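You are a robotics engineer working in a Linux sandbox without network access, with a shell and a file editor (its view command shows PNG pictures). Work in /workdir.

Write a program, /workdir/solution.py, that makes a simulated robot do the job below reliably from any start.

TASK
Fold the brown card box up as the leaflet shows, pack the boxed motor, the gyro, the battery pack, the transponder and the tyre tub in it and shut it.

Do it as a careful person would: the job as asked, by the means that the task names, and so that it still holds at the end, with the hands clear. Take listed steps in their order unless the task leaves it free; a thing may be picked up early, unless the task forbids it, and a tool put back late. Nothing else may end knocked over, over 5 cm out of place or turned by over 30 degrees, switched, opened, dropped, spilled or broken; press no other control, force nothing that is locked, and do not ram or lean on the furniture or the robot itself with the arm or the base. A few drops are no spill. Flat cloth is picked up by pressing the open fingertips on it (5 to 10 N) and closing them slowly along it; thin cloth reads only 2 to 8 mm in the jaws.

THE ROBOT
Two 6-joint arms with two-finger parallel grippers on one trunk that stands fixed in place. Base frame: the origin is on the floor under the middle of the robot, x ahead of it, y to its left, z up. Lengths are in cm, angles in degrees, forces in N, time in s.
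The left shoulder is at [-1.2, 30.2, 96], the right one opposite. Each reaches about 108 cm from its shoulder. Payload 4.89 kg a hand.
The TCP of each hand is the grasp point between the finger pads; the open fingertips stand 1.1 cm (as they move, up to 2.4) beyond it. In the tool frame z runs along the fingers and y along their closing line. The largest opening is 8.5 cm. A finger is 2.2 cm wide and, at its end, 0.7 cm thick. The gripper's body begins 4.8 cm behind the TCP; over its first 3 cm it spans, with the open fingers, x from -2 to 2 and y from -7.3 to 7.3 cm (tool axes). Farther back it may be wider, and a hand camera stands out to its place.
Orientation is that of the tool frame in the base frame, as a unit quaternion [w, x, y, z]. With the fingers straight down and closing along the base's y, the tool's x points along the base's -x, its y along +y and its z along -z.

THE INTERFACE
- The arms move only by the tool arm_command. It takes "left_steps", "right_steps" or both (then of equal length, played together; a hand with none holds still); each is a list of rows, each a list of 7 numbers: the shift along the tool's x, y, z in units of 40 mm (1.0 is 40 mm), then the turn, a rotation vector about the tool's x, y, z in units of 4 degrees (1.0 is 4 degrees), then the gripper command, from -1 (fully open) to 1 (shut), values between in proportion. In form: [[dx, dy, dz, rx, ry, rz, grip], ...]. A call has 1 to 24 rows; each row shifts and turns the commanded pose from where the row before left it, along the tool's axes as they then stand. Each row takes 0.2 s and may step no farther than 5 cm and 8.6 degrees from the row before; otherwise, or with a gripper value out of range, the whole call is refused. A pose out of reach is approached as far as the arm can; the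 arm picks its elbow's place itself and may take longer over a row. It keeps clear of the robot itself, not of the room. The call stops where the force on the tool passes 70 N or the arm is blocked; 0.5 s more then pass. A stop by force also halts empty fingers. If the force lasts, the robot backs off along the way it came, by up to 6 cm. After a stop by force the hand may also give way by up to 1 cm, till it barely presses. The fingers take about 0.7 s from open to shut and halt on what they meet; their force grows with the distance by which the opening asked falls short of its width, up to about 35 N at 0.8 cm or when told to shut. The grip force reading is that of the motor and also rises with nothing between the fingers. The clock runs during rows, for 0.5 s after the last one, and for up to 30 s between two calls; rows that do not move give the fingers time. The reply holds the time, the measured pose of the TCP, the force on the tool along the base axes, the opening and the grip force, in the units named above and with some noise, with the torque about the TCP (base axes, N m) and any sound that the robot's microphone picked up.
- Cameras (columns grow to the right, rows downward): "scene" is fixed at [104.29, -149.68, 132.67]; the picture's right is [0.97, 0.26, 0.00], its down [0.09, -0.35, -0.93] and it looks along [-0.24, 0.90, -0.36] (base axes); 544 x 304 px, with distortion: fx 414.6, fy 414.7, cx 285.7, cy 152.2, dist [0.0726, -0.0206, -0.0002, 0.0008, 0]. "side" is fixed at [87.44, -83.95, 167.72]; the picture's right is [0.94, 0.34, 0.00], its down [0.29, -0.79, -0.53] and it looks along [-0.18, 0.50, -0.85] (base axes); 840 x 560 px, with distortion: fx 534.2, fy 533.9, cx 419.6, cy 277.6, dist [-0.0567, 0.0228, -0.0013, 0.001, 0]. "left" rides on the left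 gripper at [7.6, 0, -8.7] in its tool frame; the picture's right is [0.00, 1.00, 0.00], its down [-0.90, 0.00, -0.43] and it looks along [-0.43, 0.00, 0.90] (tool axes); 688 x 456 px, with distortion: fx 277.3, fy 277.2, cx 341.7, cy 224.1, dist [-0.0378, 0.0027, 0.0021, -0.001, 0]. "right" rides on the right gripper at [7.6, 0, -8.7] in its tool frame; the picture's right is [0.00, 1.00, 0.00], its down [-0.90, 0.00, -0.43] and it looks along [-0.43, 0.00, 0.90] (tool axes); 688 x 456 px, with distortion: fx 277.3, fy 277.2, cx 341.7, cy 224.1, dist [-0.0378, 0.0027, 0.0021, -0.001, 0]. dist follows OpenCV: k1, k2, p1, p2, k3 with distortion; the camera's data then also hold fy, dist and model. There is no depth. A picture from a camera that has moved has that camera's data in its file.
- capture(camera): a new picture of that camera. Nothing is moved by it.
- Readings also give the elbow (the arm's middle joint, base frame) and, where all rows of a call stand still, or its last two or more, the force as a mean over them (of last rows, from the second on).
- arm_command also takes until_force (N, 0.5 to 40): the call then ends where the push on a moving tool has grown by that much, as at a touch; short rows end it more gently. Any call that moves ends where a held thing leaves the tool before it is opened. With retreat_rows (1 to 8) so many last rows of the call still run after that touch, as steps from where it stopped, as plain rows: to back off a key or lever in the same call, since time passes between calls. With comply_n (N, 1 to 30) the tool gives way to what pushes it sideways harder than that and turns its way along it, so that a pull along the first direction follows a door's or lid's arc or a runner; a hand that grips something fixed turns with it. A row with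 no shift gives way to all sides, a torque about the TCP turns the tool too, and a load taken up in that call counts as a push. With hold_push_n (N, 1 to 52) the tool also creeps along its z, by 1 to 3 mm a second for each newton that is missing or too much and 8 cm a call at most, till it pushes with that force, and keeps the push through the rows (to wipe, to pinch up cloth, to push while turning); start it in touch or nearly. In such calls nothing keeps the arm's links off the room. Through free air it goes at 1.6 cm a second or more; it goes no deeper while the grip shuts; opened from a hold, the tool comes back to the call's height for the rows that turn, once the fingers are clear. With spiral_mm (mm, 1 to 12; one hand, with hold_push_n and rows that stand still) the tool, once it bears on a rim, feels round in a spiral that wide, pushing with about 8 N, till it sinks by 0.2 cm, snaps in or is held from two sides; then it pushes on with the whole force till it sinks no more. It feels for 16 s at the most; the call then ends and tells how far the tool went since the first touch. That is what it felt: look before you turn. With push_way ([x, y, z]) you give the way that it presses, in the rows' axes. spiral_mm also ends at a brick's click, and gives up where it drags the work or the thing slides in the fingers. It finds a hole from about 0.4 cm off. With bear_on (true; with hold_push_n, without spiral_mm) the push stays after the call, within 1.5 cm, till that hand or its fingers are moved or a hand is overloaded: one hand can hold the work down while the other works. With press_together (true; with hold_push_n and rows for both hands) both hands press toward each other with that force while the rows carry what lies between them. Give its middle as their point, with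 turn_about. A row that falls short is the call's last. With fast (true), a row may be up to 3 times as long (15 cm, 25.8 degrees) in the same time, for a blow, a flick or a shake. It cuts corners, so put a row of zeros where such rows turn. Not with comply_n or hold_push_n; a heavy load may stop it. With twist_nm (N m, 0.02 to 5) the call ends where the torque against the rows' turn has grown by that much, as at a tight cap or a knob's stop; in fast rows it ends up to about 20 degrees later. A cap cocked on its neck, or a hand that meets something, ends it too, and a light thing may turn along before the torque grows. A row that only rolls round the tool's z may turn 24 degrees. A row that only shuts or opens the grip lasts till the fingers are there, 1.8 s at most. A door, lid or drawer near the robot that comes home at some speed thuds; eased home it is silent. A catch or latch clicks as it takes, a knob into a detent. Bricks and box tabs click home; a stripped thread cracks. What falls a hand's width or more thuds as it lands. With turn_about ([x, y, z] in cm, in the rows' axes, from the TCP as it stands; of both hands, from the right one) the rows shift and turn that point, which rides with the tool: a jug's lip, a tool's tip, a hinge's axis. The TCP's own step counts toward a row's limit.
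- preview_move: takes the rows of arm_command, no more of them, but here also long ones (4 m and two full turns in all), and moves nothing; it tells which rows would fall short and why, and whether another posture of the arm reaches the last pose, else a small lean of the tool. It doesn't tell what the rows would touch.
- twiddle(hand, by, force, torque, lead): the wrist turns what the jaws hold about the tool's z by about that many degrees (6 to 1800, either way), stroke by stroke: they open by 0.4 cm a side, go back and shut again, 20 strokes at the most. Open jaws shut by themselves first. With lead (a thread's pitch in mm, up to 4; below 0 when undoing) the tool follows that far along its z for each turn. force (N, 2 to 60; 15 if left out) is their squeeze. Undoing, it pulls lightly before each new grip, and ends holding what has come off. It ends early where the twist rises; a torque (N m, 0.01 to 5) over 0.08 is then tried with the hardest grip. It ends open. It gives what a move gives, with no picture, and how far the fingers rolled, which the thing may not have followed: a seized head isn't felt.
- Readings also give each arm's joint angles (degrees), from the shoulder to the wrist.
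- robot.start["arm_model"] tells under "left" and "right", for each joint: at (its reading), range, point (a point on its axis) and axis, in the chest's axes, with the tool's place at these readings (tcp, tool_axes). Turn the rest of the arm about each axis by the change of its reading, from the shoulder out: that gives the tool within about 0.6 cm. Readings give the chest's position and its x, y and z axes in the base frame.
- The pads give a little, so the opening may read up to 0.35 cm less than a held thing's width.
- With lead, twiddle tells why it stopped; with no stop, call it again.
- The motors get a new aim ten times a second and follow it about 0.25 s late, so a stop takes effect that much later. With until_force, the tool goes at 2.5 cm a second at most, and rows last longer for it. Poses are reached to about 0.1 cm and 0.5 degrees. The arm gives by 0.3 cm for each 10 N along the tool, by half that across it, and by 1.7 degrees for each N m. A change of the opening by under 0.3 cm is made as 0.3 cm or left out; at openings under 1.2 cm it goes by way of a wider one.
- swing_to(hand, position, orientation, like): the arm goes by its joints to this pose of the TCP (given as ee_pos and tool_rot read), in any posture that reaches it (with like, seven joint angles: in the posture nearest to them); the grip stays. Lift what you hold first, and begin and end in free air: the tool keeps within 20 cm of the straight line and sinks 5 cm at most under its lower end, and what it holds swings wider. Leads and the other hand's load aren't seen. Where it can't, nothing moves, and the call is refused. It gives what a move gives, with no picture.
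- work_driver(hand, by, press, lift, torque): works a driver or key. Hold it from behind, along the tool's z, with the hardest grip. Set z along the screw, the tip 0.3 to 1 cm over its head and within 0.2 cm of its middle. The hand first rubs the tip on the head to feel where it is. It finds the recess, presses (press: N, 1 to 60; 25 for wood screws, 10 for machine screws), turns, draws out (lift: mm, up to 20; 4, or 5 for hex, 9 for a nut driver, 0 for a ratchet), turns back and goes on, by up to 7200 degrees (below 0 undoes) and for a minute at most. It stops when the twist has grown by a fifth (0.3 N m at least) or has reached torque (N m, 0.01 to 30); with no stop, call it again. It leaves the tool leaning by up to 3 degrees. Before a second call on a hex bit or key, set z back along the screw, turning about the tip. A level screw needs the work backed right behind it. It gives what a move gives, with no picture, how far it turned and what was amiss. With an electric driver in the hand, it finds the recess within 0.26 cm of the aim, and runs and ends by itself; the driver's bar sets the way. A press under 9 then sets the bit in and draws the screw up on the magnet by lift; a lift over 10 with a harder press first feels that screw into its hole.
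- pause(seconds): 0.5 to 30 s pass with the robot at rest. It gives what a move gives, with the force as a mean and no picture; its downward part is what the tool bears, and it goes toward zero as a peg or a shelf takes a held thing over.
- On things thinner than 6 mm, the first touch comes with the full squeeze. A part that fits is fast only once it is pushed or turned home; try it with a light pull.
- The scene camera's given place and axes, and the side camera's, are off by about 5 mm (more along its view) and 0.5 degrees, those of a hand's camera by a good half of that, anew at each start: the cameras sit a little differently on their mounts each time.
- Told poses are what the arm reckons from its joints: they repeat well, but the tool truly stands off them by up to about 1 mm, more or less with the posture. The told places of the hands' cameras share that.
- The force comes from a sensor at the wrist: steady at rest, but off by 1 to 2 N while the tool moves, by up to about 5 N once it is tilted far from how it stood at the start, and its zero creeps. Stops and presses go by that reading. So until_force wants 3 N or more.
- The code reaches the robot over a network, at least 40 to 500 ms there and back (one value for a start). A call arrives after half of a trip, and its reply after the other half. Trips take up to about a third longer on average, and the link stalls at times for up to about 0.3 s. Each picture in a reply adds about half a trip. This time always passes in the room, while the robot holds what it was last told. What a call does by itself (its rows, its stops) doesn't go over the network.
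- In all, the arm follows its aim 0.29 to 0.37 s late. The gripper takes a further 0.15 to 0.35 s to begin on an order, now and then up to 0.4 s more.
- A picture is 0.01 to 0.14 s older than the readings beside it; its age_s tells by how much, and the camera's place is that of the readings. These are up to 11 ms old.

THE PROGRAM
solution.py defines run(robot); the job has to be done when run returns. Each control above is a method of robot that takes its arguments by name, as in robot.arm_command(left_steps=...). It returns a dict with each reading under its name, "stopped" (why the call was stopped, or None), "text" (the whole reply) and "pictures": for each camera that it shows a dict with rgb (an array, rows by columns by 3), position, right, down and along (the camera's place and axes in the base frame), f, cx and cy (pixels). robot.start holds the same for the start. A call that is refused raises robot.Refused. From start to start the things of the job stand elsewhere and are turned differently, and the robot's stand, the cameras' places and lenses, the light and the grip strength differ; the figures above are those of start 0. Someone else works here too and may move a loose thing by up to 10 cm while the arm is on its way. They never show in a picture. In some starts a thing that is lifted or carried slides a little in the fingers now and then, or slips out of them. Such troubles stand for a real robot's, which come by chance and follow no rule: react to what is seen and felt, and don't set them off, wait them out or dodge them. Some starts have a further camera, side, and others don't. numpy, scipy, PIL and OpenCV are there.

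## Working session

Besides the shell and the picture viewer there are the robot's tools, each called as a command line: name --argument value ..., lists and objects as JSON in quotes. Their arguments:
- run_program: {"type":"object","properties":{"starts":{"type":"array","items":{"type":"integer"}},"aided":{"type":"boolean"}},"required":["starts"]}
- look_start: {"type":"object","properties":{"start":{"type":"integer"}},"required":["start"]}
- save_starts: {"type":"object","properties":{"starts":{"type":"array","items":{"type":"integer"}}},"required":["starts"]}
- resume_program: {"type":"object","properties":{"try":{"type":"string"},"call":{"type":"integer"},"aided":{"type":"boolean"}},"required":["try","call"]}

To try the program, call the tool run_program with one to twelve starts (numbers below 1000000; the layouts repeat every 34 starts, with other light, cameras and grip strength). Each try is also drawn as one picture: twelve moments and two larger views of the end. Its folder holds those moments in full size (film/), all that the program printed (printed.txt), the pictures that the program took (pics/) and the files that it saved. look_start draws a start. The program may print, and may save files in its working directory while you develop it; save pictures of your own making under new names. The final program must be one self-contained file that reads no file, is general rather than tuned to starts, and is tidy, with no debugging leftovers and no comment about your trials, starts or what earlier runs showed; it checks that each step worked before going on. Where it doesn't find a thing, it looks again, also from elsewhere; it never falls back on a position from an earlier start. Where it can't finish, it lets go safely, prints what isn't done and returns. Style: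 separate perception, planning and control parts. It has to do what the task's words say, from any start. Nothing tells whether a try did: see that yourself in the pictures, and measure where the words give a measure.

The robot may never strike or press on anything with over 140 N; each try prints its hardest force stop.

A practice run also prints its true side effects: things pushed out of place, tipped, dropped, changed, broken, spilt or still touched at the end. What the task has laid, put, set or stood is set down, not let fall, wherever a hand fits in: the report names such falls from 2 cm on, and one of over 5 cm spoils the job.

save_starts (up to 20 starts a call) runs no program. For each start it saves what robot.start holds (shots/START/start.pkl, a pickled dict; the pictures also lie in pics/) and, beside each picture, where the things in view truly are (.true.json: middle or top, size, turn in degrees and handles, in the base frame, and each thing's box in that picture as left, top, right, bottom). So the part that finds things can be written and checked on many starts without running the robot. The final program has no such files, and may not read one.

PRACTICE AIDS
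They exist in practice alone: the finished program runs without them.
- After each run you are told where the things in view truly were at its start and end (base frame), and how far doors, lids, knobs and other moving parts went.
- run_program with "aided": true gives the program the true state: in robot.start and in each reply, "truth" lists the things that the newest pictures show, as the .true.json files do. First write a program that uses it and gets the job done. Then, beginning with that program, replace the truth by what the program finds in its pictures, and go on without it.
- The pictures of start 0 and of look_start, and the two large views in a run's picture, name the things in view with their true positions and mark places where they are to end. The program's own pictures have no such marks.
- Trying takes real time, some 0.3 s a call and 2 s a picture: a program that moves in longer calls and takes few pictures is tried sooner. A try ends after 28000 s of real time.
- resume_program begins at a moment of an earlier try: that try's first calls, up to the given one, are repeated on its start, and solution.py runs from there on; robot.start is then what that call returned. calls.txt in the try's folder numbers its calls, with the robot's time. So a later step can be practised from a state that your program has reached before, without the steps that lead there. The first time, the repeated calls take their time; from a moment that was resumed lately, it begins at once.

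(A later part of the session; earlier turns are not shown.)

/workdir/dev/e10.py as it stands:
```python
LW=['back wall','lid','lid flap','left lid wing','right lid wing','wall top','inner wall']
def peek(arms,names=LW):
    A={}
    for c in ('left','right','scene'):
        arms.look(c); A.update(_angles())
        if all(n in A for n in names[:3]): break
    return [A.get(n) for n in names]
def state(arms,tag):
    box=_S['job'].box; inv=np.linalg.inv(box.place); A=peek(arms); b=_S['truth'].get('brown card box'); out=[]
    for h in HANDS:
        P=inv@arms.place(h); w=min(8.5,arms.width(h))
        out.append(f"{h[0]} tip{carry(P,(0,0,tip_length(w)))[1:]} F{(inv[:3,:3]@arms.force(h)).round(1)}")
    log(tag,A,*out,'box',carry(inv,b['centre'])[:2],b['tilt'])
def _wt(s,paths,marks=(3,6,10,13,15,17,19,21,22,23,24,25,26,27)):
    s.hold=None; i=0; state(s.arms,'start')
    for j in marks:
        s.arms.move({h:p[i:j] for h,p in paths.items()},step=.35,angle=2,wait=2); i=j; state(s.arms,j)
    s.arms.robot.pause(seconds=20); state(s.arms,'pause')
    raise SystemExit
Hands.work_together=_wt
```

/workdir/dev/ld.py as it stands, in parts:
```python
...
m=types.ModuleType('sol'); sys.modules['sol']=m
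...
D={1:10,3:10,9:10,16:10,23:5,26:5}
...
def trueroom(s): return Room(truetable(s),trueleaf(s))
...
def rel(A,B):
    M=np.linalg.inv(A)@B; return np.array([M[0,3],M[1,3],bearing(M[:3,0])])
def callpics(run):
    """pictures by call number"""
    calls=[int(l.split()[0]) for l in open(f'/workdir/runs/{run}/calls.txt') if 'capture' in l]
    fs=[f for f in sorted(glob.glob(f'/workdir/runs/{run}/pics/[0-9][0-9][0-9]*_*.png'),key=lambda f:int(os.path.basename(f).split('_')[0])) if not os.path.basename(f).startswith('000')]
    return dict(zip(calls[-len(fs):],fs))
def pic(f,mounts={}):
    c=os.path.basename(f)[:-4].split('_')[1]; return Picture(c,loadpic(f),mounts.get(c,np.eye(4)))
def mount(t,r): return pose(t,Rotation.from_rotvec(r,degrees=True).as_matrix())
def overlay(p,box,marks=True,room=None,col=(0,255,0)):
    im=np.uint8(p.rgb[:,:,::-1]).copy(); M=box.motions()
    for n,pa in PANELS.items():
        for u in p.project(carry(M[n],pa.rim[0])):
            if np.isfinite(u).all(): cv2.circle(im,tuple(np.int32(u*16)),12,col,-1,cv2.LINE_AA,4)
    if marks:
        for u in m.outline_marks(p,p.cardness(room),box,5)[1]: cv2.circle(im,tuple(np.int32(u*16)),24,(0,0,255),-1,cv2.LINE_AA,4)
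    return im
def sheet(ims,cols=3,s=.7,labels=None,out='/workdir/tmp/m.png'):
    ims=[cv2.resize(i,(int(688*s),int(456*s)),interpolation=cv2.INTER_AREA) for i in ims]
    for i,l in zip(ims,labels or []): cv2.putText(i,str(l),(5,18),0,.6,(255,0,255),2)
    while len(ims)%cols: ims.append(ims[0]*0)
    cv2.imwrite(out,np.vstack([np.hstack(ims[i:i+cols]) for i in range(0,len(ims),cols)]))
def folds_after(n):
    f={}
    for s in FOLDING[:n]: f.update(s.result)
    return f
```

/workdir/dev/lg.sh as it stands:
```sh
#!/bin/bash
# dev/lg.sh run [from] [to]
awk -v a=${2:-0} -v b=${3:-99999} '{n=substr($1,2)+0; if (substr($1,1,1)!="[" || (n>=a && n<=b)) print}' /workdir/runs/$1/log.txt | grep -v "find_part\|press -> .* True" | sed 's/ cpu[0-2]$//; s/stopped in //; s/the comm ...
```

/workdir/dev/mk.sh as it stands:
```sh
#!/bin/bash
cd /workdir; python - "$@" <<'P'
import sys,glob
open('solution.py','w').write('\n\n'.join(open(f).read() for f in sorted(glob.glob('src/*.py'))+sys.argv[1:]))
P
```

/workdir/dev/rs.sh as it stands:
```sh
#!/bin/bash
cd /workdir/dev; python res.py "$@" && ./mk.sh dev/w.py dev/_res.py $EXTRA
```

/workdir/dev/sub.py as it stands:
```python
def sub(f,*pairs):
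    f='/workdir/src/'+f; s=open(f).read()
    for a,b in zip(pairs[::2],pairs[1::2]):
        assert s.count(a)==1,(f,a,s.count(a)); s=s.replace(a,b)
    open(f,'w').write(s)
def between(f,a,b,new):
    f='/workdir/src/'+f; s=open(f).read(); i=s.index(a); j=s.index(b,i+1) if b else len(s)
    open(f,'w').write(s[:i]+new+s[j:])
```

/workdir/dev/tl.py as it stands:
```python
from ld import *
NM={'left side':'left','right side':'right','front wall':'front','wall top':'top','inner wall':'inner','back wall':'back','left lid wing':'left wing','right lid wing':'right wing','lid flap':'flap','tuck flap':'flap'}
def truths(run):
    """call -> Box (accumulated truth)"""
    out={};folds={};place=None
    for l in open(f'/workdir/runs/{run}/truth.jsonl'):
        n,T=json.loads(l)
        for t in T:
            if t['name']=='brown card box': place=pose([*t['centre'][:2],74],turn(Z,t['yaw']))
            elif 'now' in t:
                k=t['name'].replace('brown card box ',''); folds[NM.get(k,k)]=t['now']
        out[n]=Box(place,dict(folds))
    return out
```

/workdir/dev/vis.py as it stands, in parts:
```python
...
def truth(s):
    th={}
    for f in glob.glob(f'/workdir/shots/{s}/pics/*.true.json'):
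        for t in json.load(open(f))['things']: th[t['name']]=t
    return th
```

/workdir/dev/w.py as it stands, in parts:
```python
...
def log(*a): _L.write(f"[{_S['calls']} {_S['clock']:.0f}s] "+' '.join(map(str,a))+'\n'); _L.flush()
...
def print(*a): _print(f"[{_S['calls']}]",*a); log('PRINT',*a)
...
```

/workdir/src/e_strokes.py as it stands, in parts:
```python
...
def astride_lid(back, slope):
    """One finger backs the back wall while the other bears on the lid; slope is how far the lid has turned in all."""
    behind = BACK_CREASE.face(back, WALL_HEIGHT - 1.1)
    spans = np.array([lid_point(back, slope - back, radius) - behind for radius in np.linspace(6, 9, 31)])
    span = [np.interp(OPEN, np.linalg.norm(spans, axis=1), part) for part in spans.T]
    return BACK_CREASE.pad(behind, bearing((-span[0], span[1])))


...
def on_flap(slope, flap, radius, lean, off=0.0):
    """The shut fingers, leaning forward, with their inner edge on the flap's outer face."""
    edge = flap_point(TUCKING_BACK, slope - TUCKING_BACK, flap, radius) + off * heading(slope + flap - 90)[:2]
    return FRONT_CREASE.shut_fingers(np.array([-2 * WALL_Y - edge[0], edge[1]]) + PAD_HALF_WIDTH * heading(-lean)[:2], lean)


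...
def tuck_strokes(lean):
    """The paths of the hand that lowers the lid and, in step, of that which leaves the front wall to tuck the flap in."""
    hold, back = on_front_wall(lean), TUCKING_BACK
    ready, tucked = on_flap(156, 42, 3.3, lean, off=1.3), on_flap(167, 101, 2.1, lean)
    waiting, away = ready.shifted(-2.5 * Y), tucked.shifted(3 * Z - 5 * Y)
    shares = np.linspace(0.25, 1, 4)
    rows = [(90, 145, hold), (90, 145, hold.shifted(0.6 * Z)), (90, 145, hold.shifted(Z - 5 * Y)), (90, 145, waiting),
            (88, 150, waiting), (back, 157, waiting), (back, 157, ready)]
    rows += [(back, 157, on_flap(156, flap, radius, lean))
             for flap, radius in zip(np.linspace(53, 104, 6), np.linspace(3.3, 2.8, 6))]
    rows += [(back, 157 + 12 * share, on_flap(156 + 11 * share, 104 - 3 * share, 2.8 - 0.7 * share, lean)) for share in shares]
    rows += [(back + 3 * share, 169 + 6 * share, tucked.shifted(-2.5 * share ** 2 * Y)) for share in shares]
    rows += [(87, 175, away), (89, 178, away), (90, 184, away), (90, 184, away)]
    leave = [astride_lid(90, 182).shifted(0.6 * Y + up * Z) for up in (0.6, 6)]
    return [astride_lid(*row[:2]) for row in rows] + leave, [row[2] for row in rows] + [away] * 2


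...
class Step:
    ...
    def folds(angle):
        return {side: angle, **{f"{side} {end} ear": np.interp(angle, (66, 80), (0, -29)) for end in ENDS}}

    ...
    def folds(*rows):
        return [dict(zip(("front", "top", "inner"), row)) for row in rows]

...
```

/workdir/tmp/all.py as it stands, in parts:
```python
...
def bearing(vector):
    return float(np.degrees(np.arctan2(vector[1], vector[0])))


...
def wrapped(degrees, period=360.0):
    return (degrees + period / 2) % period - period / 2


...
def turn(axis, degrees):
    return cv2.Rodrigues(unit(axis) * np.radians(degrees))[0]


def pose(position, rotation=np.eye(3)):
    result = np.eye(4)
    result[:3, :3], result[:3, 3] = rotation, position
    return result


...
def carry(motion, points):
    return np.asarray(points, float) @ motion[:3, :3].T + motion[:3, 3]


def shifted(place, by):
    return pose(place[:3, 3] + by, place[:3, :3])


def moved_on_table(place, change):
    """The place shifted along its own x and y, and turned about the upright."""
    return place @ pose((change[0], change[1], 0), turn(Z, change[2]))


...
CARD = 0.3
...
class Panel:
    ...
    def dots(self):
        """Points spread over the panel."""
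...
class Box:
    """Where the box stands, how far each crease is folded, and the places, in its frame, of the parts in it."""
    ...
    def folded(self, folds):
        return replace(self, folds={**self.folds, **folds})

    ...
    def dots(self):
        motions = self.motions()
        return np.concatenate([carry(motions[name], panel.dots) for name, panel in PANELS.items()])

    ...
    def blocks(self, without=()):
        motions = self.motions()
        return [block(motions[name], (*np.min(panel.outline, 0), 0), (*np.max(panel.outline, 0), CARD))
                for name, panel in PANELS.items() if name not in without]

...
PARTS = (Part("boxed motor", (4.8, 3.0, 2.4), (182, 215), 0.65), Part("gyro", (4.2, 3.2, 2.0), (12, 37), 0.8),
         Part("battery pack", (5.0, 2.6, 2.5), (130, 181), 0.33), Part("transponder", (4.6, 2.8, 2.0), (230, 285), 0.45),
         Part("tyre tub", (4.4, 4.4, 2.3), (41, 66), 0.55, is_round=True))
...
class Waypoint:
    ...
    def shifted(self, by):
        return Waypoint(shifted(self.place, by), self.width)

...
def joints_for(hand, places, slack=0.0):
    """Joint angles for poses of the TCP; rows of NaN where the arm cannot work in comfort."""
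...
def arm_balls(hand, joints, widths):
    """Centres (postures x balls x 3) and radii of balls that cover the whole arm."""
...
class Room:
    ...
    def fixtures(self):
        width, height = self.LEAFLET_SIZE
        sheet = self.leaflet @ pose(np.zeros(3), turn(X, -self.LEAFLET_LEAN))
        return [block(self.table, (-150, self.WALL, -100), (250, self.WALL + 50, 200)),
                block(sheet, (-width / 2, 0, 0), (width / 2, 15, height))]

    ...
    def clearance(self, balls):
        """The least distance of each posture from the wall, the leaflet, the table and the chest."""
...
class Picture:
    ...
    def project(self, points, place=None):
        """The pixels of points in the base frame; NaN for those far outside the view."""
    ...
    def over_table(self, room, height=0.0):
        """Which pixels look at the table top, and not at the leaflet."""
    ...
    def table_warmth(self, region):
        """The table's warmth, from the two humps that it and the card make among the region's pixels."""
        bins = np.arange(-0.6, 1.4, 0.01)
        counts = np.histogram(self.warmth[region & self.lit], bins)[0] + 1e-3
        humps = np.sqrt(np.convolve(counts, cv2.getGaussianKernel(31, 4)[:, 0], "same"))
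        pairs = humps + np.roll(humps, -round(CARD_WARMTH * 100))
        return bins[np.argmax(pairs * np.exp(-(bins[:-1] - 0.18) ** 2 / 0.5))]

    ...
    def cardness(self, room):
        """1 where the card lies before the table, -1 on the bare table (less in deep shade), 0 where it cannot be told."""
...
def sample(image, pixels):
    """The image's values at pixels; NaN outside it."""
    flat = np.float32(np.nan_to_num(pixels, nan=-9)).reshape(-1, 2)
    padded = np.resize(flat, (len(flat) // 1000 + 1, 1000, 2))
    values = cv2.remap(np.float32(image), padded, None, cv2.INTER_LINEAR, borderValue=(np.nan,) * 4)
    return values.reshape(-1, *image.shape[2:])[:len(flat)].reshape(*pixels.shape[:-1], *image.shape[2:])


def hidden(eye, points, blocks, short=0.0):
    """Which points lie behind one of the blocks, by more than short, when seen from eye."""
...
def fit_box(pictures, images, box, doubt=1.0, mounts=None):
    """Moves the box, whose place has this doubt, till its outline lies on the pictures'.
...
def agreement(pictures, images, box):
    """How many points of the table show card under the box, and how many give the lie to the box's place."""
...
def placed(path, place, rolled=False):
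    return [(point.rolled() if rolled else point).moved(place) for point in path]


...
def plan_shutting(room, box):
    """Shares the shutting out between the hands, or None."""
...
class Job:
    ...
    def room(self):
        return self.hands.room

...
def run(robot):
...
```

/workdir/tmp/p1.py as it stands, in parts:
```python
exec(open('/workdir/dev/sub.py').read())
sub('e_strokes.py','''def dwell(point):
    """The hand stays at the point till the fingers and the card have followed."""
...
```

resume_program --try "060_start25" --call 496 --aided true

```text
start 25: the program ran to its end; ended at 1422 s after 54 calls; force stops 0; side effects: none; picture: runs/062_start25/film.png
truly, at the start (base frame, cm): brown card box middle [64.8, -24.8, 74.1], turned -133.0 degrees; boxed motor middle [99.1, -62.2, 75.2], turned -9.0 degrees; brown card box inside top [64.9, -24.9, 74.3], turned -133.0 degrees; gyro middle [102.4, -39.7, 75.0], turned 26.0 degrees; battery pack middle [96.6, -52.3, 75.2], turned -86.0 degrees; transponder middle [59.4, -0.8, 75.0], turned 39.0 degrees; tyre tub middle [41.3, 3.4, 75.1], turned -153.0 degrees; brown card box left front ear middle [65.7, -9.1, 74.1], turned to -0.0 degrees (shut 90.0, open 0.0); brown card box right back ear middle [63.8, -40.5, 74.1], turned to 0.0 degrees (shut 90.0, open 0.0); card box leaflet middle [86.1, -10.5, 88.5], turned -44.0 degrees; brown card box right lid wing middle [71.8, -46.4, 74.1], turned to 0.0 degrees (shut 90.0, open 0.0); brown card box right side middle [56.5, -33.8, 74.1], turned to -0.0 degrees (shut 90.0, open 0.0); brown card box inner wall middle [53.2, -14.2, 74.1], turned to -0.0 degrees (shut 90.0, open 0.0); brown card box left side middle [73.0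, -15.8, 74.1], turned to 0.0 degrees (shut 90.0, open 0.0); brown card box wall top middle [55.3, -16.1, 74.1], turned to -0.0 degrees (shut 90.0, open 0.0); brown card box front wall middle [57.4, -18.1, 74.1], turned to -0.0 degrees (shut 90.0, open 0.0)
truly, at the end (base frame, cm): brown card box middle [50.8, -20.7, 74.1], turned -131.0 degrees; boxed motor middle [45.8, -22.0, 75.5], turned -41.0 degrees; brown card box inside top [50.9, -20.8, 74.3], turned -131.0 degrees; gyro middle [49.3, -18.2, 75.3], turned -41.0 degrees; battery pack middle [50.4, -25.9, 75.5], turned -41.0 degrees; transponder middle [53.9, -22.3, 75.3], turned -41.0 degrees; tyre tub middle [54.5, -16.6, 75.4], turned -153.0 degrees; brown card box lid middle [51.3, -21.1, 78.9], turned to 95.0 degrees (shut 90.0, open 0.0); brown card box wall top middle [45.4, -16.1, 79.3], turned to 88.0 degrees (shut 90.0, open 0.0); brown card box back wall middle [56.5, -25.6, 76.7], turned to 87.7 degrees (shut 90.0, open 0.0); brown card box front wall middle [45.2, -15.8, 76.7], turned to 89.5 degrees (shut 90.0, open 0.0); brown card box inner wall middle [45.7, -16.3, 76.8], turned to 92.5 degrees (shut 90.0, open 0.0); brown card box right back ear middle [51.7, -30.5, 76.7], turned to 89.5 degrees (shut 90.0, open 0.0); brown card box lid flap middle [46.0, -16.6, 76.5], turned to 83.2 degrees (shut 90.0, open 0.0); brown card box left back ear middle [60.6, -20.2, 76.7], turned to 89.5 degrees (shut 90.0, open 0.0); brown card box left front ear middle [49.8, -11.0, 76.7], turned to 89.6 degrees (shut 90.0, open 0.0)
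truly, parts that move: brown card box left front ear turns from 90 (shut) to 0 (open) degrees: -0 at the start, -0 to 90.1 on the way, 89.6 at the end; brown card box right back ear turns from 90 (shut) to 0 (open) degrees: 0 at the start, 0 to 92.4 on the way, 89.5 at the end; brown card box right lid wing turns from 90 (shut) to 0 (open) degrees: 0 at the start, 0 to 96.3 on the way, 95.5 at the end; brown card box right side turns from 90 (shut) to 0 (open) degrees: -0 at the start, -0 to 89.7 on the way, 89.7 at the end; brown card box inner wall turns from 90 (shut) to 0 (open) degrees: -0 at the start, -0 to 95.2 on the way, 92.5 at the end; brown card box left side turns from 90 (shut) to 0 (open) degrees: 0 at the start, 0 to 90.1 on the way, 90 at the end; brown card box wall top turns from 90 (shut) to 0 (open) degrees: -0 at the start, -0 to 88 on the way, 88 at the end; brown card box front wall turns from 90 (shut) to 0 (open) degrees: -0 at the start, -0 to 90.5 on the way, 89.5 at the end
```

```bash
cd /workdir; W=250 dev/lg.sh 062_start25
```

```text
[496 0s] plan_place -> 1 steps (30.6,6.2,-86)
[496 0s] take_up ======== shut the box
[498 1321s] check_place -> left boxerr [0. 0.] 0.0
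[505 1334s] check_place -> right boxerr [0. 0.] 0.0
[507 1338s] take_up -> right rolled False hold [ 0.   -8.53  7.71] lean 25
[511 1351s] start [91, 54, 56, None, None, 84, 95] l tip[-7.38  5.11] F[-1.4 -2.2 30.8] r tip[4.47 6.96] F[1.2 2.1 0.5] box [-0.07  0.08] 0
[514 1358s] 3 [90, 54, 56, None, 96, 84, 95] l tip[-12.45   6.47] F[-0.4  2.2  0.4] r tip[4.48 6.93] F[1.8 0.7 1.3] box [-0.07  0.08] 0
[516 1363s] 6 [90, 64, 56, 97, 96, 84, None] l tip[-11.77  10.69] F[0.2 1.  0.6] r tip[4.43 6.33] F[1.  0.1 1.4] box [-0.14  0.01] 0
[518 1368s] 10 [88, 67, 77, None, 96, 84, 95] l tip[-7.91  8.16] F[0.5 0.4 1. ] r tip[4.44 6.29] F[1.4 1.2 0.4] box [-0.14  0.01] 0
[520 1370s] 13 [85, 70, 101, None, 96, 84, 95] l tip[-6.34  7.56] F[-1.8 -2.2  1.3] r tip[4.41 6.36] F[2.5 2.  2.6] box [-0.13  0.15] 0
[522 1373s] 15 [86, 75, 99, None, None, 84, 95] l tip[-6.61  6.67] F[-0.5 -2.3  0.9] r tip[4.25 5.95] F[0.3 2.5 4.3] box [-0.06  0.22] 0
[524 1375s] 17 [86, 81, 94, None, None, 84, 95] l tip[-6.83  5.69] F[-0.1 -2.   0.4] r tip[4.13 5.56] F[1.  2.7 3.3] box [-0.11  0.43] 0
[526 1377s] 19 [87, 84, 92, None, None, 84, 95] l tip[-7.3  5.8] F[-0.2  1.7 -0.2] r tip[3.88 5.33] F[-0.7  1.5  2.5] box [-0.13  0.15] 0
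[528 1380s] 21 [87, 87, 91, None, None, 85, 94] l tip[-9.25  5.77] F[-0.8  1.7  0.3] r tip[3.73 5.12] F[0.7 1.3 2.3] box [-0.14  0.01] 0
[530 1384s] 22 [87, 87, 91, 96, 96, 85, None] l tip[-11.66   8.67] F[-0.7  1.1  0.5] r tip[3.72 5.1 ] F[0.7 1.2 2. ] box [-0.14  0.01] 0
[532 1385s] 23 [87, 90, 89, 96, 96, 86, None] l tip[-11.66   8.67] F[-0.6  1.2  0.6] r tip[3.49 4.9 ] F[0.2 1.3 1.8] box [-0.08 -0.07] 0
[536 1387s] 24 [88, 95, None, 96, 96, 88, 92] l tip[-11.66   8.67] F[-0.5  1.5  0.6] r tip[3.4  4.54] F[-0.9 -0.1  3.2] box [-0.08 -0.07] 0
[540 1389s] 25 [88, 95, None, 96, 96, 88, 92] l tip[-11.66   8.67] F[-0.6  1.2  0.5] r tip[3.4  4.54] F[-0.7 -0.1  3.5] box [-0.08 -0.07] 0
[544 1392s] 26 [88, 95, None, 96, 96, 88, 92] l tip[-11.66   8.67] F[-0.9  1.2  0.6] r tip[3.92 5.13] F[ 0.6 -0.   0.6] box [-0.08 -0.07] 0
[546 1397s] 27 [88, 95, 83, None, None, 88, 92] l tip[-11.66   8.67] F[-0.5  1.2  0.7] r tip[ 3.9  10.59] F[0.1 0.2 0.4] box [-0.08 -0.07] 0
[547 1397s] pause [88, 95, 83, None, None, 88, 92] l tip[-11.66   8.67] F[-0.5  1.2  0.7] r tip[ 3.9  10.59] F[0.1 0.2 0.4] box [-0.08 -0.07] 0
```

```bash
cd /workdir/dev; python - <<'E'
exec(open('/workdir/dev/sub.py').read())
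sub('e_strokes.py','on_flap(167, 101, 2.1, lean)','on_flap(167, 105, 2.1, lean)','np.linspace(53, 104, 6)','np.linspace(53, 107, 6)','104 - 3 * share','107 - 2 * share','(90, 184, away), (90, 184, away)','(90, 183, away), (90, 183, away)','astride_lid(90, 182)','astride_lid(90, 181)')
sub('../dev/e10.py','(3,6,10,13,15,17,19,21,22,23,24,25,26,27)','(6,13,15,17,25,27)')
E
EXTRA=dev/e10.py ./rs.sh 060_start25 496 12 "(0.3,0.4,1)"
```

```text
(no output)
```

resume_program --try "060_start25" --call 496 --aided true

```text
start 25: the program ran to its end; ended at 1411 s after 36 calls; force stops 0; side effects: none; picture: runs/063_start25/film.png
truly, at the start (base frame, cm): brown card box middle [64.8, -24.8, 74.1], turned -133.0 degrees; boxed motor middle [99.1, -62.2, 75.2], turned -9.0 degrees; brown card box inside top [64.9, -24.9, 74.3], turned -133.0 degrees; gyro middle [102.4, -39.7, 75.0], turned 26.0 degrees; battery pack middle [96.6, -52.3, 75.2], turned -86.0 degrees; transponder middle [59.4, -0.8, 75.0], turned 39.0 degrees; tyre tub middle [41.3, 3.4, 75.1], turned -153.0 degrees; brown card box left front ear middle [65.7, -9.1, 74.1], turned to -0.0 degrees (shut 90.0, open 0.0); brown card box right back ear middle [63.8, -40.5, 74.1], turned to 0.0 degrees (shut 90.0, open 0.0); card box leaflet middle [86.1, -10.5, 88.5], turned -44.0 degrees; brown card box right lid wing middle [71.8, -46.4, 74.1], turned to 0.0 degrees (shut 90.0, open 0.0); brown card box right side middle [56.5, -33.8, 74.1], turned to -0.0 degrees (shut 90.0, open 0.0); brown card box inner wall middle [53.2, -14.2, 74.1], turned to -0.0 degrees (shut 90.0, open 0.0); brown card box left side middle [73.0, -15.8, 74.1], turned to 0.0 degrees (shut 90.0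, open 0.0); brown card box wall top middle [55.3, -16.1, 74.1], turned to -0.0 degrees (shut 90.0, open 0.0); brown card box front wall middle [57.4, -18.1, 74.1], turned to -0.0 degrees (shut 90.0, open 0.0)
truly, at the end (base frame, cm): brown card box middle [50.5, -20.4, 74.1], turned -131.0 degrees; boxed motor middle [45.5, -21.7, 75.5], turned -42.0 degrees; brown card box inside top [50.6, -20.5, 74.3], turned -131.0 degrees; gyro middle [49.0, -17.9, 75.3], turned -41.0 degrees; battery pack middle [50.0, -25.6, 75.5], turned -42.0 degrees; transponder middle [53.5, -22.1, 75.3], turned -41.0 degrees; tyre tub middle [54.2, -16.4, 75.4], turned -154.0 degrees; brown card box lid middle [51.0, -20.9, 78.9], turned to 94.8 degrees (shut 90.0, open 0.0); brown card box wall top middle [45.1, -15.7, 79.3], turned to 88.7 degrees (shut 90.0, open 0.0); brown card box back wall middle [56.1, -25.4, 76.7], turned to 87.7 degrees (shut 90.0, open 0.0); brown card box front wall middle [44.9, -15.5, 76.7], turned to 89.5 degrees (shut 90.0, open 0.0); brown card box inner wall middle [45.4, -15.9, 76.8], turned to 91.8 degrees (shut 90.0, open 0.0); brown card box left back ear middle [60.3, -20.0, 76.7], turned to 89.5 degrees (shut 90.0, open 0.0); brown card box right back ear middle [51.3, -30.2, 76.7], turned to 89.5 degrees (shut 90.0, open 0.0); brown card box lid flap middle [45.7, -16.2, 76.5], turned to 83.4 degrees (shut 90.0, open 0.0); brown card box left front ear middle [49.6, -10.7, 76.7], turned to 89.6 degrees (shut 90.0, open 0.0)
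truly, parts that move: brown card box left front ear turns from 90 (shut) to 0 (open) degrees: -0 at the start, -0 to 90.3 on the way, 89.6 at the end; brown card box right back ear turns from 90 (shut) to 0 (open) degrees: 0 at the start, 0 to 92.4 on the way, 89.5 at the end; brown card box right lid wing turns from 90 (shut) to 0 (open) degrees: 0 at the start, 0 to 96.3 on the way, 95.6 at the end; brown card box right side turns from 90 (shut) to 0 (open) degrees: -0 at the start, -0 to 89.6 on the way, 89.6 at the end; brown card box inner wall turns from 90 (shut) to 0 (open) degrees: -0 at the start, -0 to 95.2 on the way, 91.8 at the end; brown card box left side turns from 90 (shut) to 0 (open) degrees: 0 at the start, 0 to 90.1 on the way, 90 at the end; brown card box wall top turns from 90 (shut) to 0 (open) degrees: -0 at the start, -0 to 88.7 on the way, 88.7 at the end; brown card box front wall turns from 90 (shut) to 0 (open) degrees: -0 at the start, -0 to 90.5 on the way, 89.5 at the end
```

```bash
cd /workdir; W=250 dev/lg.sh 063_start25; cd dev; EXTRA=dev/e10.py ./rs.sh 060_start25 496 12 "(-0.3,-0.4,-1)"
```

```text
[496 0s] plan_place -> 1 steps (30.2,6.5,-87)
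[496 0s] take_up ======== shut the box
[498 1320s] check_place -> left boxerr [0.29 0.41] 1.0
[505 1334s] check_place -> right boxerr [0.29 0.41] 1.0
[507 1338s] take_up -> right rolled False hold [ 0.   -8.53  7.71] lean 25
[511 1351s] start [91, 55, 56, None, None, 84, 95] l tip[-7.41  4.92] F[-1.1 -5.  28.3] r tip[4.59 6.91] F[ 1.9  5.9 -0.4] box [0.23 0.48] 0
[514 1361s] 6 [91, 65, 56, 97, 96, 84, None] l tip[-11.78  10.79] F[-0.9  2.2  0.2] r tip[4.43 6.24] F[1.  0.4 1.7] box [0.21 0.2 ] 0
[517 1368s] 13 [85, 71, 101, None, None, 84, 95] l tip[-6.17  7.67] F[-0.3 -2.7  0.5] r tip[4.49 6.29] F[1.1 2.8 2.9] box [0.29 0.26] 0
[519 1371s] 15 [86, 76, 100, None, None, 84, 95] l tip[-6.46  6.65] F[-1.2 -2.1  0.9] r tip[4.26 5.93] F[1.8 2.2 3.8] box [0.22 0.34] 0
[521 1373s] 17 [86, 81, 96, None, None, 84, 95] l tip[-6.72  5.78] F[-0.5 -2.6  0.8] r tip[4.11 5.52] F[-0.1  4.6  5.4] box [0.29 0.41] 0
[526 1381s] 25 [88, 95, None, 96, 96, 89, 92] l tip[-11.53   8.79] F[-0.1  1.4  0.5] r tip[3.41 4.51] F[-0.5  0.9  3.3] box [ 0.2  -0.09] 0
[528 1386s] 27 [88, 95, 83, None, None, 89, 92] l tip[-11.53   8.79] F[-0.4  1.5  0.1] r tip[ 3.98 10.47] F[0.1 0.1 0.3] box [ 0.2  -0.09] 0
[529 1386s] pause [88, 95, 83, None, None, 89, 92] l tip[-11.53   8.79] F[-0.4  1.5  0.1] r tip[ 3.98 10.47] F[0.1 0.1 0.3] box [ 0.2  -0.09] 0
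```

resume_program --try "060_start25" --call 496 --aided true

```text
start 25: the program ran to its end; ended at 1409 s after 35 calls; force stops 0; side effects: none; picture: runs/064_start25/film.png
truly, at the start (base frame, cm): brown card box middle [64.8, -24.8, 74.1], turned -133.0 degrees; boxed motor middle [99.1, -62.2, 75.2], turned -9.0 degrees; brown card box inside top [64.9, -24.9, 74.3], turned -133.0 degrees; gyro middle [102.4, -39.7, 75.0], turned 26.0 degrees; battery pack middle [96.6, -52.3, 75.2], turned -86.0 degrees; transponder middle [59.4, -0.8, 75.0], turned 39.0 degrees; tyre tub middle [41.3, 3.4, 75.1], turned -153.0 degrees; brown card box left front ear middle [65.7, -9.1, 74.1], turned to -0.0 degrees (shut 90.0, open 0.0); brown card box right back ear middle [63.8, -40.5, 74.1], turned to 0.0 degrees (shut 90.0, open 0.0); card box leaflet middle [86.1, -10.5, 88.5], turned -44.0 degrees; brown card box right lid wing middle [71.8, -46.4, 74.1], turned to 0.0 degrees (shut 90.0, open 0.0); brown card box right side middle [56.5, -33.8, 74.1], turned to -0.0 degrees (shut 90.0, open 0.0); brown card box inner wall middle [53.2, -14.2, 74.1], turned to -0.0 degrees (shut 90.0, open 0.0); brown card box left side middle [73.0, -15.8, 74.1], turned to 0.0 degrees (shut 90.0, open 0.0); brown card box wall top middle [55.3, -16.1, 74.1], turned to -0.0 degrees (shut 90.0, open 0.0); brown card box front wall middle [57.4, -18.1, 74.1], turned to -0.0 degrees (shut 90.0, open 0.0)
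truly, at the end (base frame, cm): brown card box middle [51.0, -20.9, 74.1], turned -130.0 degrees; boxed motor middle [46.0, -22.3, 75.5], turned -41.0 degrees; brown card box inside top [51.1, -21.0, 74.3], turned -130.0 degrees; gyro middle [49.4, -18.4, 75.3], turned -40.0 degrees; battery pack middle [50.6, -26.1, 75.5], turned -40.0 degrees; transponder middle [54.1, -22.6, 75.3], turned -40.0 degrees; tyre tub middle [54.6, -16.8, 75.4], turned -153.0 degrees; brown card box lid middle [51.5, -21.4, 79.0], turned to 94.1 degrees (shut 90.0, open 0.0); brown card box wall top middle [45.6, -16.3, 79.3], turned to 88.4 degrees (shut 90.0, open 0.0); brown card box back wall middle [56.7, -25.8, 76.7], turned to 87.7 degrees (shut 90.0, open 0.0); brown card box front wall middle [45.3, -16.1, 76.7], turned to 89.5 degrees (shut 90.0, open 0.0); brown card box inner wall middle [45.8, -16.6, 76.8], turned to 92.1 degrees (shut 90.0, open 0.0); brown card box lid flap middle [46.2, -16.8, 76.7], turned to 84.2 degrees (shut 90.0, open 0.0); brown card box right back ear middle [52.0, -30.7, 76.7], turned to 89.5 degrees (shut 90.0, open 0.0); brown card box left back ear middle [60.8, -20.3, 76.7], turned to 89.5 degrees (shut 90.0, open 0.0); brown card box right lid wing middle [45.5, -28.1, 77.1], turned to 95.6 degrees (shut 90.0, open 0.0)
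truly, parts that move: brown card box left front ear turns from 90 (shut) to 0 (open) degrees: -0 at the start, -0 to 90.1 on the way, 89.6 at the end; brown card box right back ear turns from 90 (shut) to 0 (open) degrees: 0 at the start, 0 to 92.4 on the way, 89.5 at the end; brown card box right lid wing turns from 90 (shut) to 0 (open) degrees: 0 at the start, 0 to 96.3 on the way, 95.6 at the end; brown card box right side turns from 90 (shut) to 0 (open) degrees: -0 at the start, -0 to 89.6 on the way, 89.6 at the end; brown card box inner wall turns from 90 (shut) to 0 (open) degrees: -0 at the start, -0 to 95.2 on the way, 92.1 at the end; brown card box left side turns from 90 (shut) to 0 (open) degrees: 0 at the start, 0 to 90.1 on the way, 90.1 at the end; brown card box wall top turns from 90 (shut) to 0 (open) degrees: -0 at the start, -0 to 88.4 on the way, 88.4 at the end; brown card box front wall turns from 90 (shut) to 0 (open) degrees: -0 at the start, -0 to 90.5 on the way, 89.5 at the end
```

```bash
cd /workdir; W=250 dev/lg.sh 064_start25
```

```text
[496 0s] plan_place -> 1 steps (31.0,5.9,-85)
[496 0s] take_up ======== shut the box
[498 1320s] check_place -> left boxerr [-0.31 -0.39] -1.0
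[504 1332s] check_place -> right boxerr [-0.31 -0.39] -1.0
[506 1336s] take_up -> right rolled False hold [ 0.   -8.53  7.71] lean 25
[510 1349s] start [91, 52, 54, None, None, 84, 95] l tip[-7.32  5.35] F[-0.6 -1.6 26.3] r tip[4.37 7.03] F[2.6 2.4 0.3] box [-0.37 -0.32] 0
[513 1359s] 6 [90, 62, 54, 97, 96, 84, None] l tip[-11.77  10.82] F[-0.3  1.3  0.4] r tip[4.42 6.34] F[1.4 0.7 1.3] box [-0.38 -0.46] 0
[516 1366s] 13 [85, 70, 101, None, 96, 84, 95] l tip[-6.25  7.63] F[-0.7 -2.1  0.4] r tip[4.47 6.42] F[1.2 2.6 2.5] box [-0.32  0.25] 0
[518 1369s] 15 [86, 76, 100, None, None, 84, 95] l tip[-6.52  6.68] F[-0.6 -1.4 -0.2] r tip[4.27 6.04] F[1.1 2.1 4.3] box [-0.32  0.25] 0
[520 1371s] 17 [86, 80, 97, None, None, 84, 95] l tip[-6.71  5.69] F[-0.3 -3.2  0.5] r tip[4.08 5.65] F[1.3 3.7 2.9] box [-0.31  0.39] 0
[525 1379s] 25 [88, 94, None, 96, 96, 88, 92] l tip[-11.58   8.84] F[-0.5  1.7  0.4] r tip[3.31 4.66] F[1.3 0.5 2.3] box [-0.36 -0.18] 0
[527 1384s] 27 [88, 94, 84, None, None, 88, 92] l tip[-11.57   8.84] F[-0.3  1.8  0.6] r tip[ 4.02 10.63] F[ 0.2 -0.1  0.1] box [-0.36 -0.18] 0
[528 1384s] pause [88, 94, 84, None, None, 88, 92] l tip[-11.57   8.84] F[-0.3  1.8  0.6] r tip[ 4.02 10.63] F[ 0.2 -0.1  0.1] box [-0.36 -0.18] 0
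```

```bash
cd /workdir; awk '{n=substr($1,2)+0; if (n>=494 && n<=512) print}' runs/060_start3/log.txt | cut -c1-250; tail -3 runs/060_start3/printed.txt; head -3 runs/060_start3/calls.txt;  cd dev; cat > a.py <<'E'
from tl import *
T=truths('060_start3'); box=T[504]; room=trueroom(3)
box=Box(moved_on_table(box.place,(-.18,-.18,.5)),folds_after(11)).folded({'back':14})
t=m.plan_shutting(room,box); print(t.hand,t.rolled)
for h,p in t.together.items():
    P=placed(p,box.place)
    J=joints_for(h,[q.place for q in P]); print(h); print(J[:6].round(0))
    print(room.clearance(arm_balls(h,J,[q.width for q in P])).round(1)[:8])
E
python a.py
```

```text
[494 1462s] fold_state -> {'back': 12} n1 truth {'right back ear': 92, 'right lid wing': 96, 'right side': 89, 'back wall': 12, 'wall top': 84, 'left back ear': 93, 'lid': -1, 'right front ear': 90, 'inner wall': 95} cpu0
[494 1462s] fold_state -> {'back': 14} n1 truth {'right back ear': 92, 'right lid wing': 96, 'right side': 89, 'back wall': 12, 'wall top': 84, 'left back ear': 93, 'lid': -1, 'right front ear': 90, 'inner wall': 95} cpu0
[494 1462s] check_fold -> boxerr [0.18 0.18] -0.5 cpu1
[494 1462s] take_up ======== shut the box
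[497 1473s] check_place -> right boxerr [0.18 0.18] -0.5 cpu0
[502 1484s] press -> right True want 30.0 got 30.2 cpu0
[504 1489s] check_place -> left boxerr [0.18 0.18] -0.5 cpu0
[506 1494s] take_up -> left rolled False hold [ 0.   -8.53  7.71] lean 25 cpu1
[510 1509s] STOP stopped in row 4 (right hand): the force on the tool passed its limit at 70 N (the readings are from after the stop); the commanded pose is now the me {'left': array([-2., -1.,  1.]), 'right': array([ 0., -1.,  1.])}
[510 1509s] PRINT Mishap: stopped in row 4 (right hand): the force on the tool passed its limit at 70 N (the readings are from after the stop); the commanded pose is now the measured one.
[569] Mishap: the box is not where it was.
[589] Mishap: the box is not where it was.
[592] Stopped: no success in 5 tries. Not done: shut the box.
1 6.5 s arm_command
2 6.9 s capture
3 13.0 s arm_command
left False
left
[[ 39.  58.  71. 171.  92.  92.]
 [ 39.  58.  71. 171.  92.  92.]
 [ 39.  58.  71. 171.  92.  92.]
 [ 39.  58.  71. 171.  92.  92.]
 [ 39.  58.  68. 164.  92.  92.]
 [ 39.  59.  64. 154.  92.  93.]]
[10. 10. 10. 10. 10. 10. 10. 10.]
right
[[  -6.   55.   55.   87.   78. -153.]
 [  -6.   54.   54.   87.   78. -153.]
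 [  -8.   61.   40.   79.   79. -155.]
 [  -8.   59.   39.   76.   79. -155.]
 [  -8.   59.   39.   76.   79. -155.]
 [  -8.   59.   39.   76.   79. -155.]]
[10. 10. 10. 10. 10. 10. 10. 10.]
```

```bash
cd /workdir/dev; cat >> tl.py <<'E'
import re
def mounts_of(run):
    mo={}
    for c,t,q in re.findall(r"'(left|right)': \(array\(\[(.*?)\]\), array\(\[(.*?)\]\)",open(f'/workdir/runs/{run}/log.txt').read()): mo[c]=mount(eval(t),eval(q))
    return mo
def fine_truths(run):
    """call -> Box with load, yaw refined by pivots, and loose parts"""
    out={};folds={};place=None;parts={};base=None
    for l in open(f'/workdir/runs/{run}/truth.jsonl'):
        n,T=json.loads(l); ds=[]
        for t in T:
            if t['name']=='brown card box':
                if base!=(t['centre'][:2],t['yaw']): base=(t['centre'][:2],t['yaw']); D=[]
            elif 'now' in t:
                k=t['name'].replace('brown card box ',''); folds[NM.get(k,k)]=t['now']
            for p in PARTS:
                if t['name']==p.name: parts[p]=pose([*t['centre'][:2],74],turn(Z,t['yaw']))
        if base is None: continue
        for t in T:
            loc={'back wall':(0,7.4),'left side':(-9.65,0),'right side':(9.65,0),'front wall':(0,-7.4)}.get(t['name'][15:])
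            if loc: D.append(np.clip(wrapped(bearing(np.array(t['pivot'][:2])-base[0])-bearing(loc)-base[1]),-.5,.5))
        place=pose([*base[0],74],turn(Z,base[1]+(np.mean(D) if D else 0)))
        load={p:shifted(np.linalg.inv(place)@M,CARD*Z) for p,M in parts.items() if abs((np.linalg.inv(place)@M)[0,3])<9 and abs((np.linalg.inv(place)@M)[1,3])<7}
        out[n]=Box(place,dict(folds),load)
    return out
E
cat > a.py <<'E'
from tl import *
ims=[];L=[]
for run,calls in(('060_start0',(286,304,284)),('060_start3',(8,550,515))):
    st=int(run.split('start')[1]); room=trueroom(st); T=fine_truths(run); C=callpics(run); mo=mounts_of(run)
    for n in calls:
        p=pic(C[n],mo); box=T[n]; im=p.cardness(room)
        f,s=m.fit_box([p],[im],box)
        print(run,n,m.agreement([p],[im],box),s,rel(box.place,f.place))
        o=overlay(p,box,True,room); o[im>.8]=o[im>.8]*.6+(100,0,0); ims.append(o); L.append(n)
sheet(ims,3,.76,L)
E
python a.py
```

```text
060_start0 286 (np.int64(114), np.int64(6)) 103 [-0.42 -0.08 -0.03]
060_start0 304 (np.int64(88), np.int64(0)) 101 [-0.13 -0.11  0.01]
060_start0 284 (np.int64(145), np.int64(0)) 204 [0.3  0.37 0.05]
060_start3 8 (np.int64(156), np.int64(0)) 101 [-0.02  0.08  0.2 ]
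060_start3 550 (np.int64(0), np.int64(94)) 0 [-0.  0.  0.]
060_start3 515 (np.int64(6), np.int64(0)) 144 [-0.1   0.11 -0.08]
```

View /workdir/tmp/m.png

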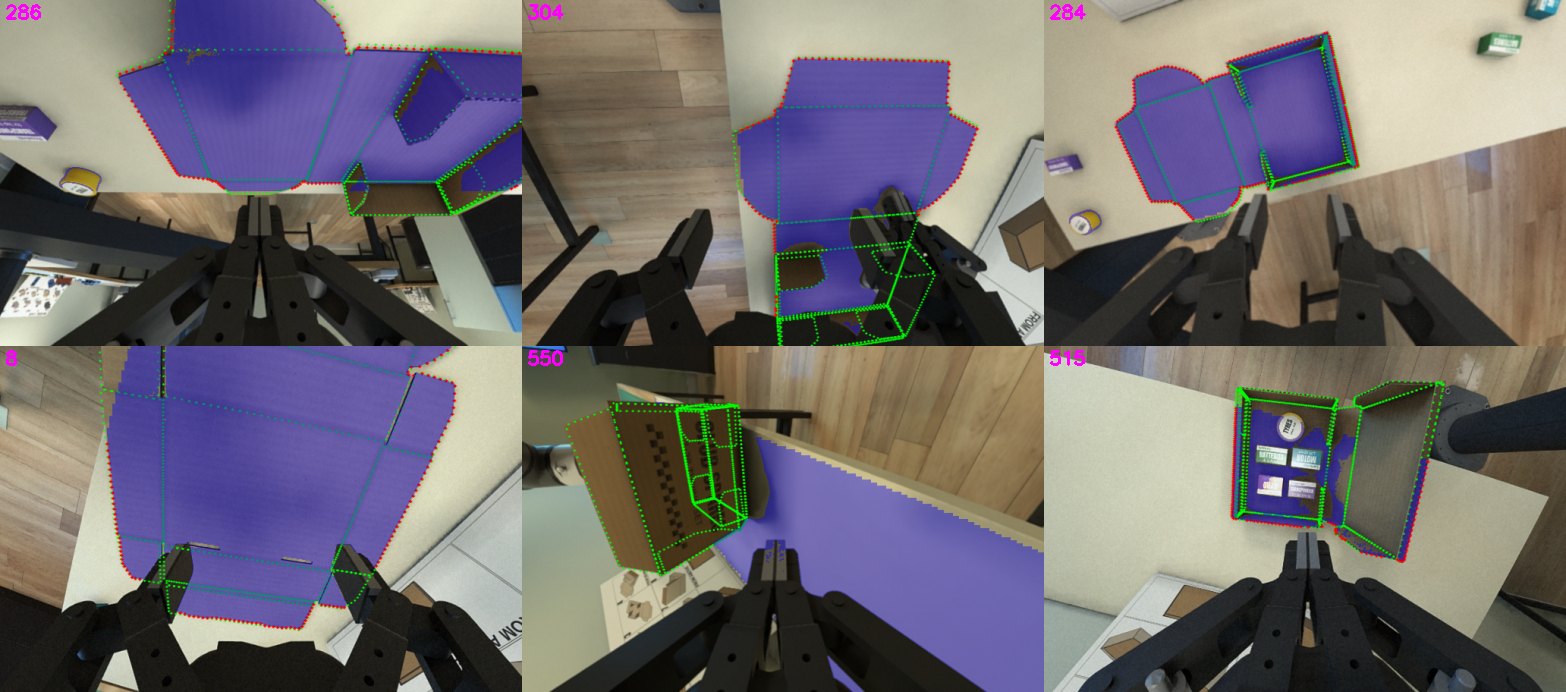

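```bash
cd /workdir/dev; cat > a.py <<'E'
from tl import *
for run in('060_start0','060_start3','060_start15','060_start25'):
    st=int(run.split('start')[1]); room=trueroom(st); T=fine_truths(run); C=callpics(run); mo=mounts_of(run); R={'left':[],'right':[]}
    for n,f in C.items():
        if n not in T: continue
        p=pic(f,mo); box=T[n]
        g=carry(room.table,list(itertools.product(np.arange(2,99,1.),np.arange(2,48,1.),[0])))
        g=g[~hidden(p.eye,g,[(a,b+1) for a,b in box.blocks()]+room.fixtures()[1:])]
        u=p.project(g); w=sample(p.warmth,u); ok=sample(p.lit,u)>.9
        d=box.dots(); ud=p.project(d); wd=sample(p.warmth,ud)[sample(p.lit,ud)>.9]
        if ok.sum()>30: R[p.camera].append((n,np.median(w[ok]),p.table_warmth(p.over_table(room)&p.lit),np.median(wd) if len(wd) else np.nan,np.exp(np.median(sample(p.tone[...,1],u)[ok]))))
    for c,r in R.items():
        r=np.array(r); print(run,c,len(r),'table',np.percentile(r[:,1],[0,5,50,95,100]),'card-table',np.nanpercentile(r[:,3]-r[:,1],[0,5,50,95,100]),'green',np.percentile(r[:,4],[0,50,100]).round(),'bad',[(int(a[0]),round(a[2]-a[1],2)) for a in r if abs(a[2]-a[1])>.08])
E
time python a.py
```

```text
060_start0 left 24 table [0.03 0.08 0.11 0.14 0.15] card-table [0.37 0.38 0.42 0.47 0.54] green [176. 206. 232.] bad [(112, np.float64(0.08))]
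060_start0 right 35 table [0.17 0.18 0.2  0.22 0.23] card-table [0.36 0.37 0.41 0.47 0.49] green [171. 210. 240.] bad []
060_start3 left 26 table [0.28 0.29 0.37 0.43 0.43] card-table [0.37 0.38 0.47 0.56 0.69] green [161. 192. 229.] bad [(254, np.float64(0.13)), (483, np.float64(0.09)), (504, np.float64(0.1)), (550, np.float64(-0.42)), (569, np.float64(-0.42)), (589, np.float64(-0.42))]
060_start3 right 78 table [0.06 0.08 0.11 0.14 0.16] card-table [0.22 0.23 0.41 0.49 0.52] green [122. 212. 240.] bad []
060_start15 left 16 table [0.04 0.06 0.17 0.32 0.32] card-table [0.36 0.37 0.54 0.63 0.65] green [213. 254. 261.] bad [(43, np.float64(0.19)), (45, np.float64(0.14)), (56, np.float64(0.19)), (115, np.float64(0.21)), (137, np.float64(0.24)), (160, np.float64(0.12)), (178, np.float64(0.2)), (182, np.float64(0.2)), (209, np.float64(0.1)), (236, np.float64(0.18)), (290, np.float64(0.09))]
060_start15 right 29 table [0.   0.03 0.13 0.21 0.21] card-table [0.36 0.37 0.44 0.52 0.55] green [188. 238. 260.] bad [(40, np.float64(0.08)), (49, np.float64(0.1)), (52, np.float64(0.15)), (81, np.float64(0.15)), (167, np.float64(0.1))]
060_start25 left 45 table [0.11 0.11 0.14 0.16 0.16] card-table [0.37 0.37 0.4  0.53 0.65] green [159. 208. 246.] bad []
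060_start25 right 73 table [0.08 0.08 0.1  0.14 0.14] card-table [0.11 0.23 0.39 0.52 0.61] green [148. 196. 248.] bad []
real	0m14.733s
user	0m14.315s
sys	0m0.284s
```

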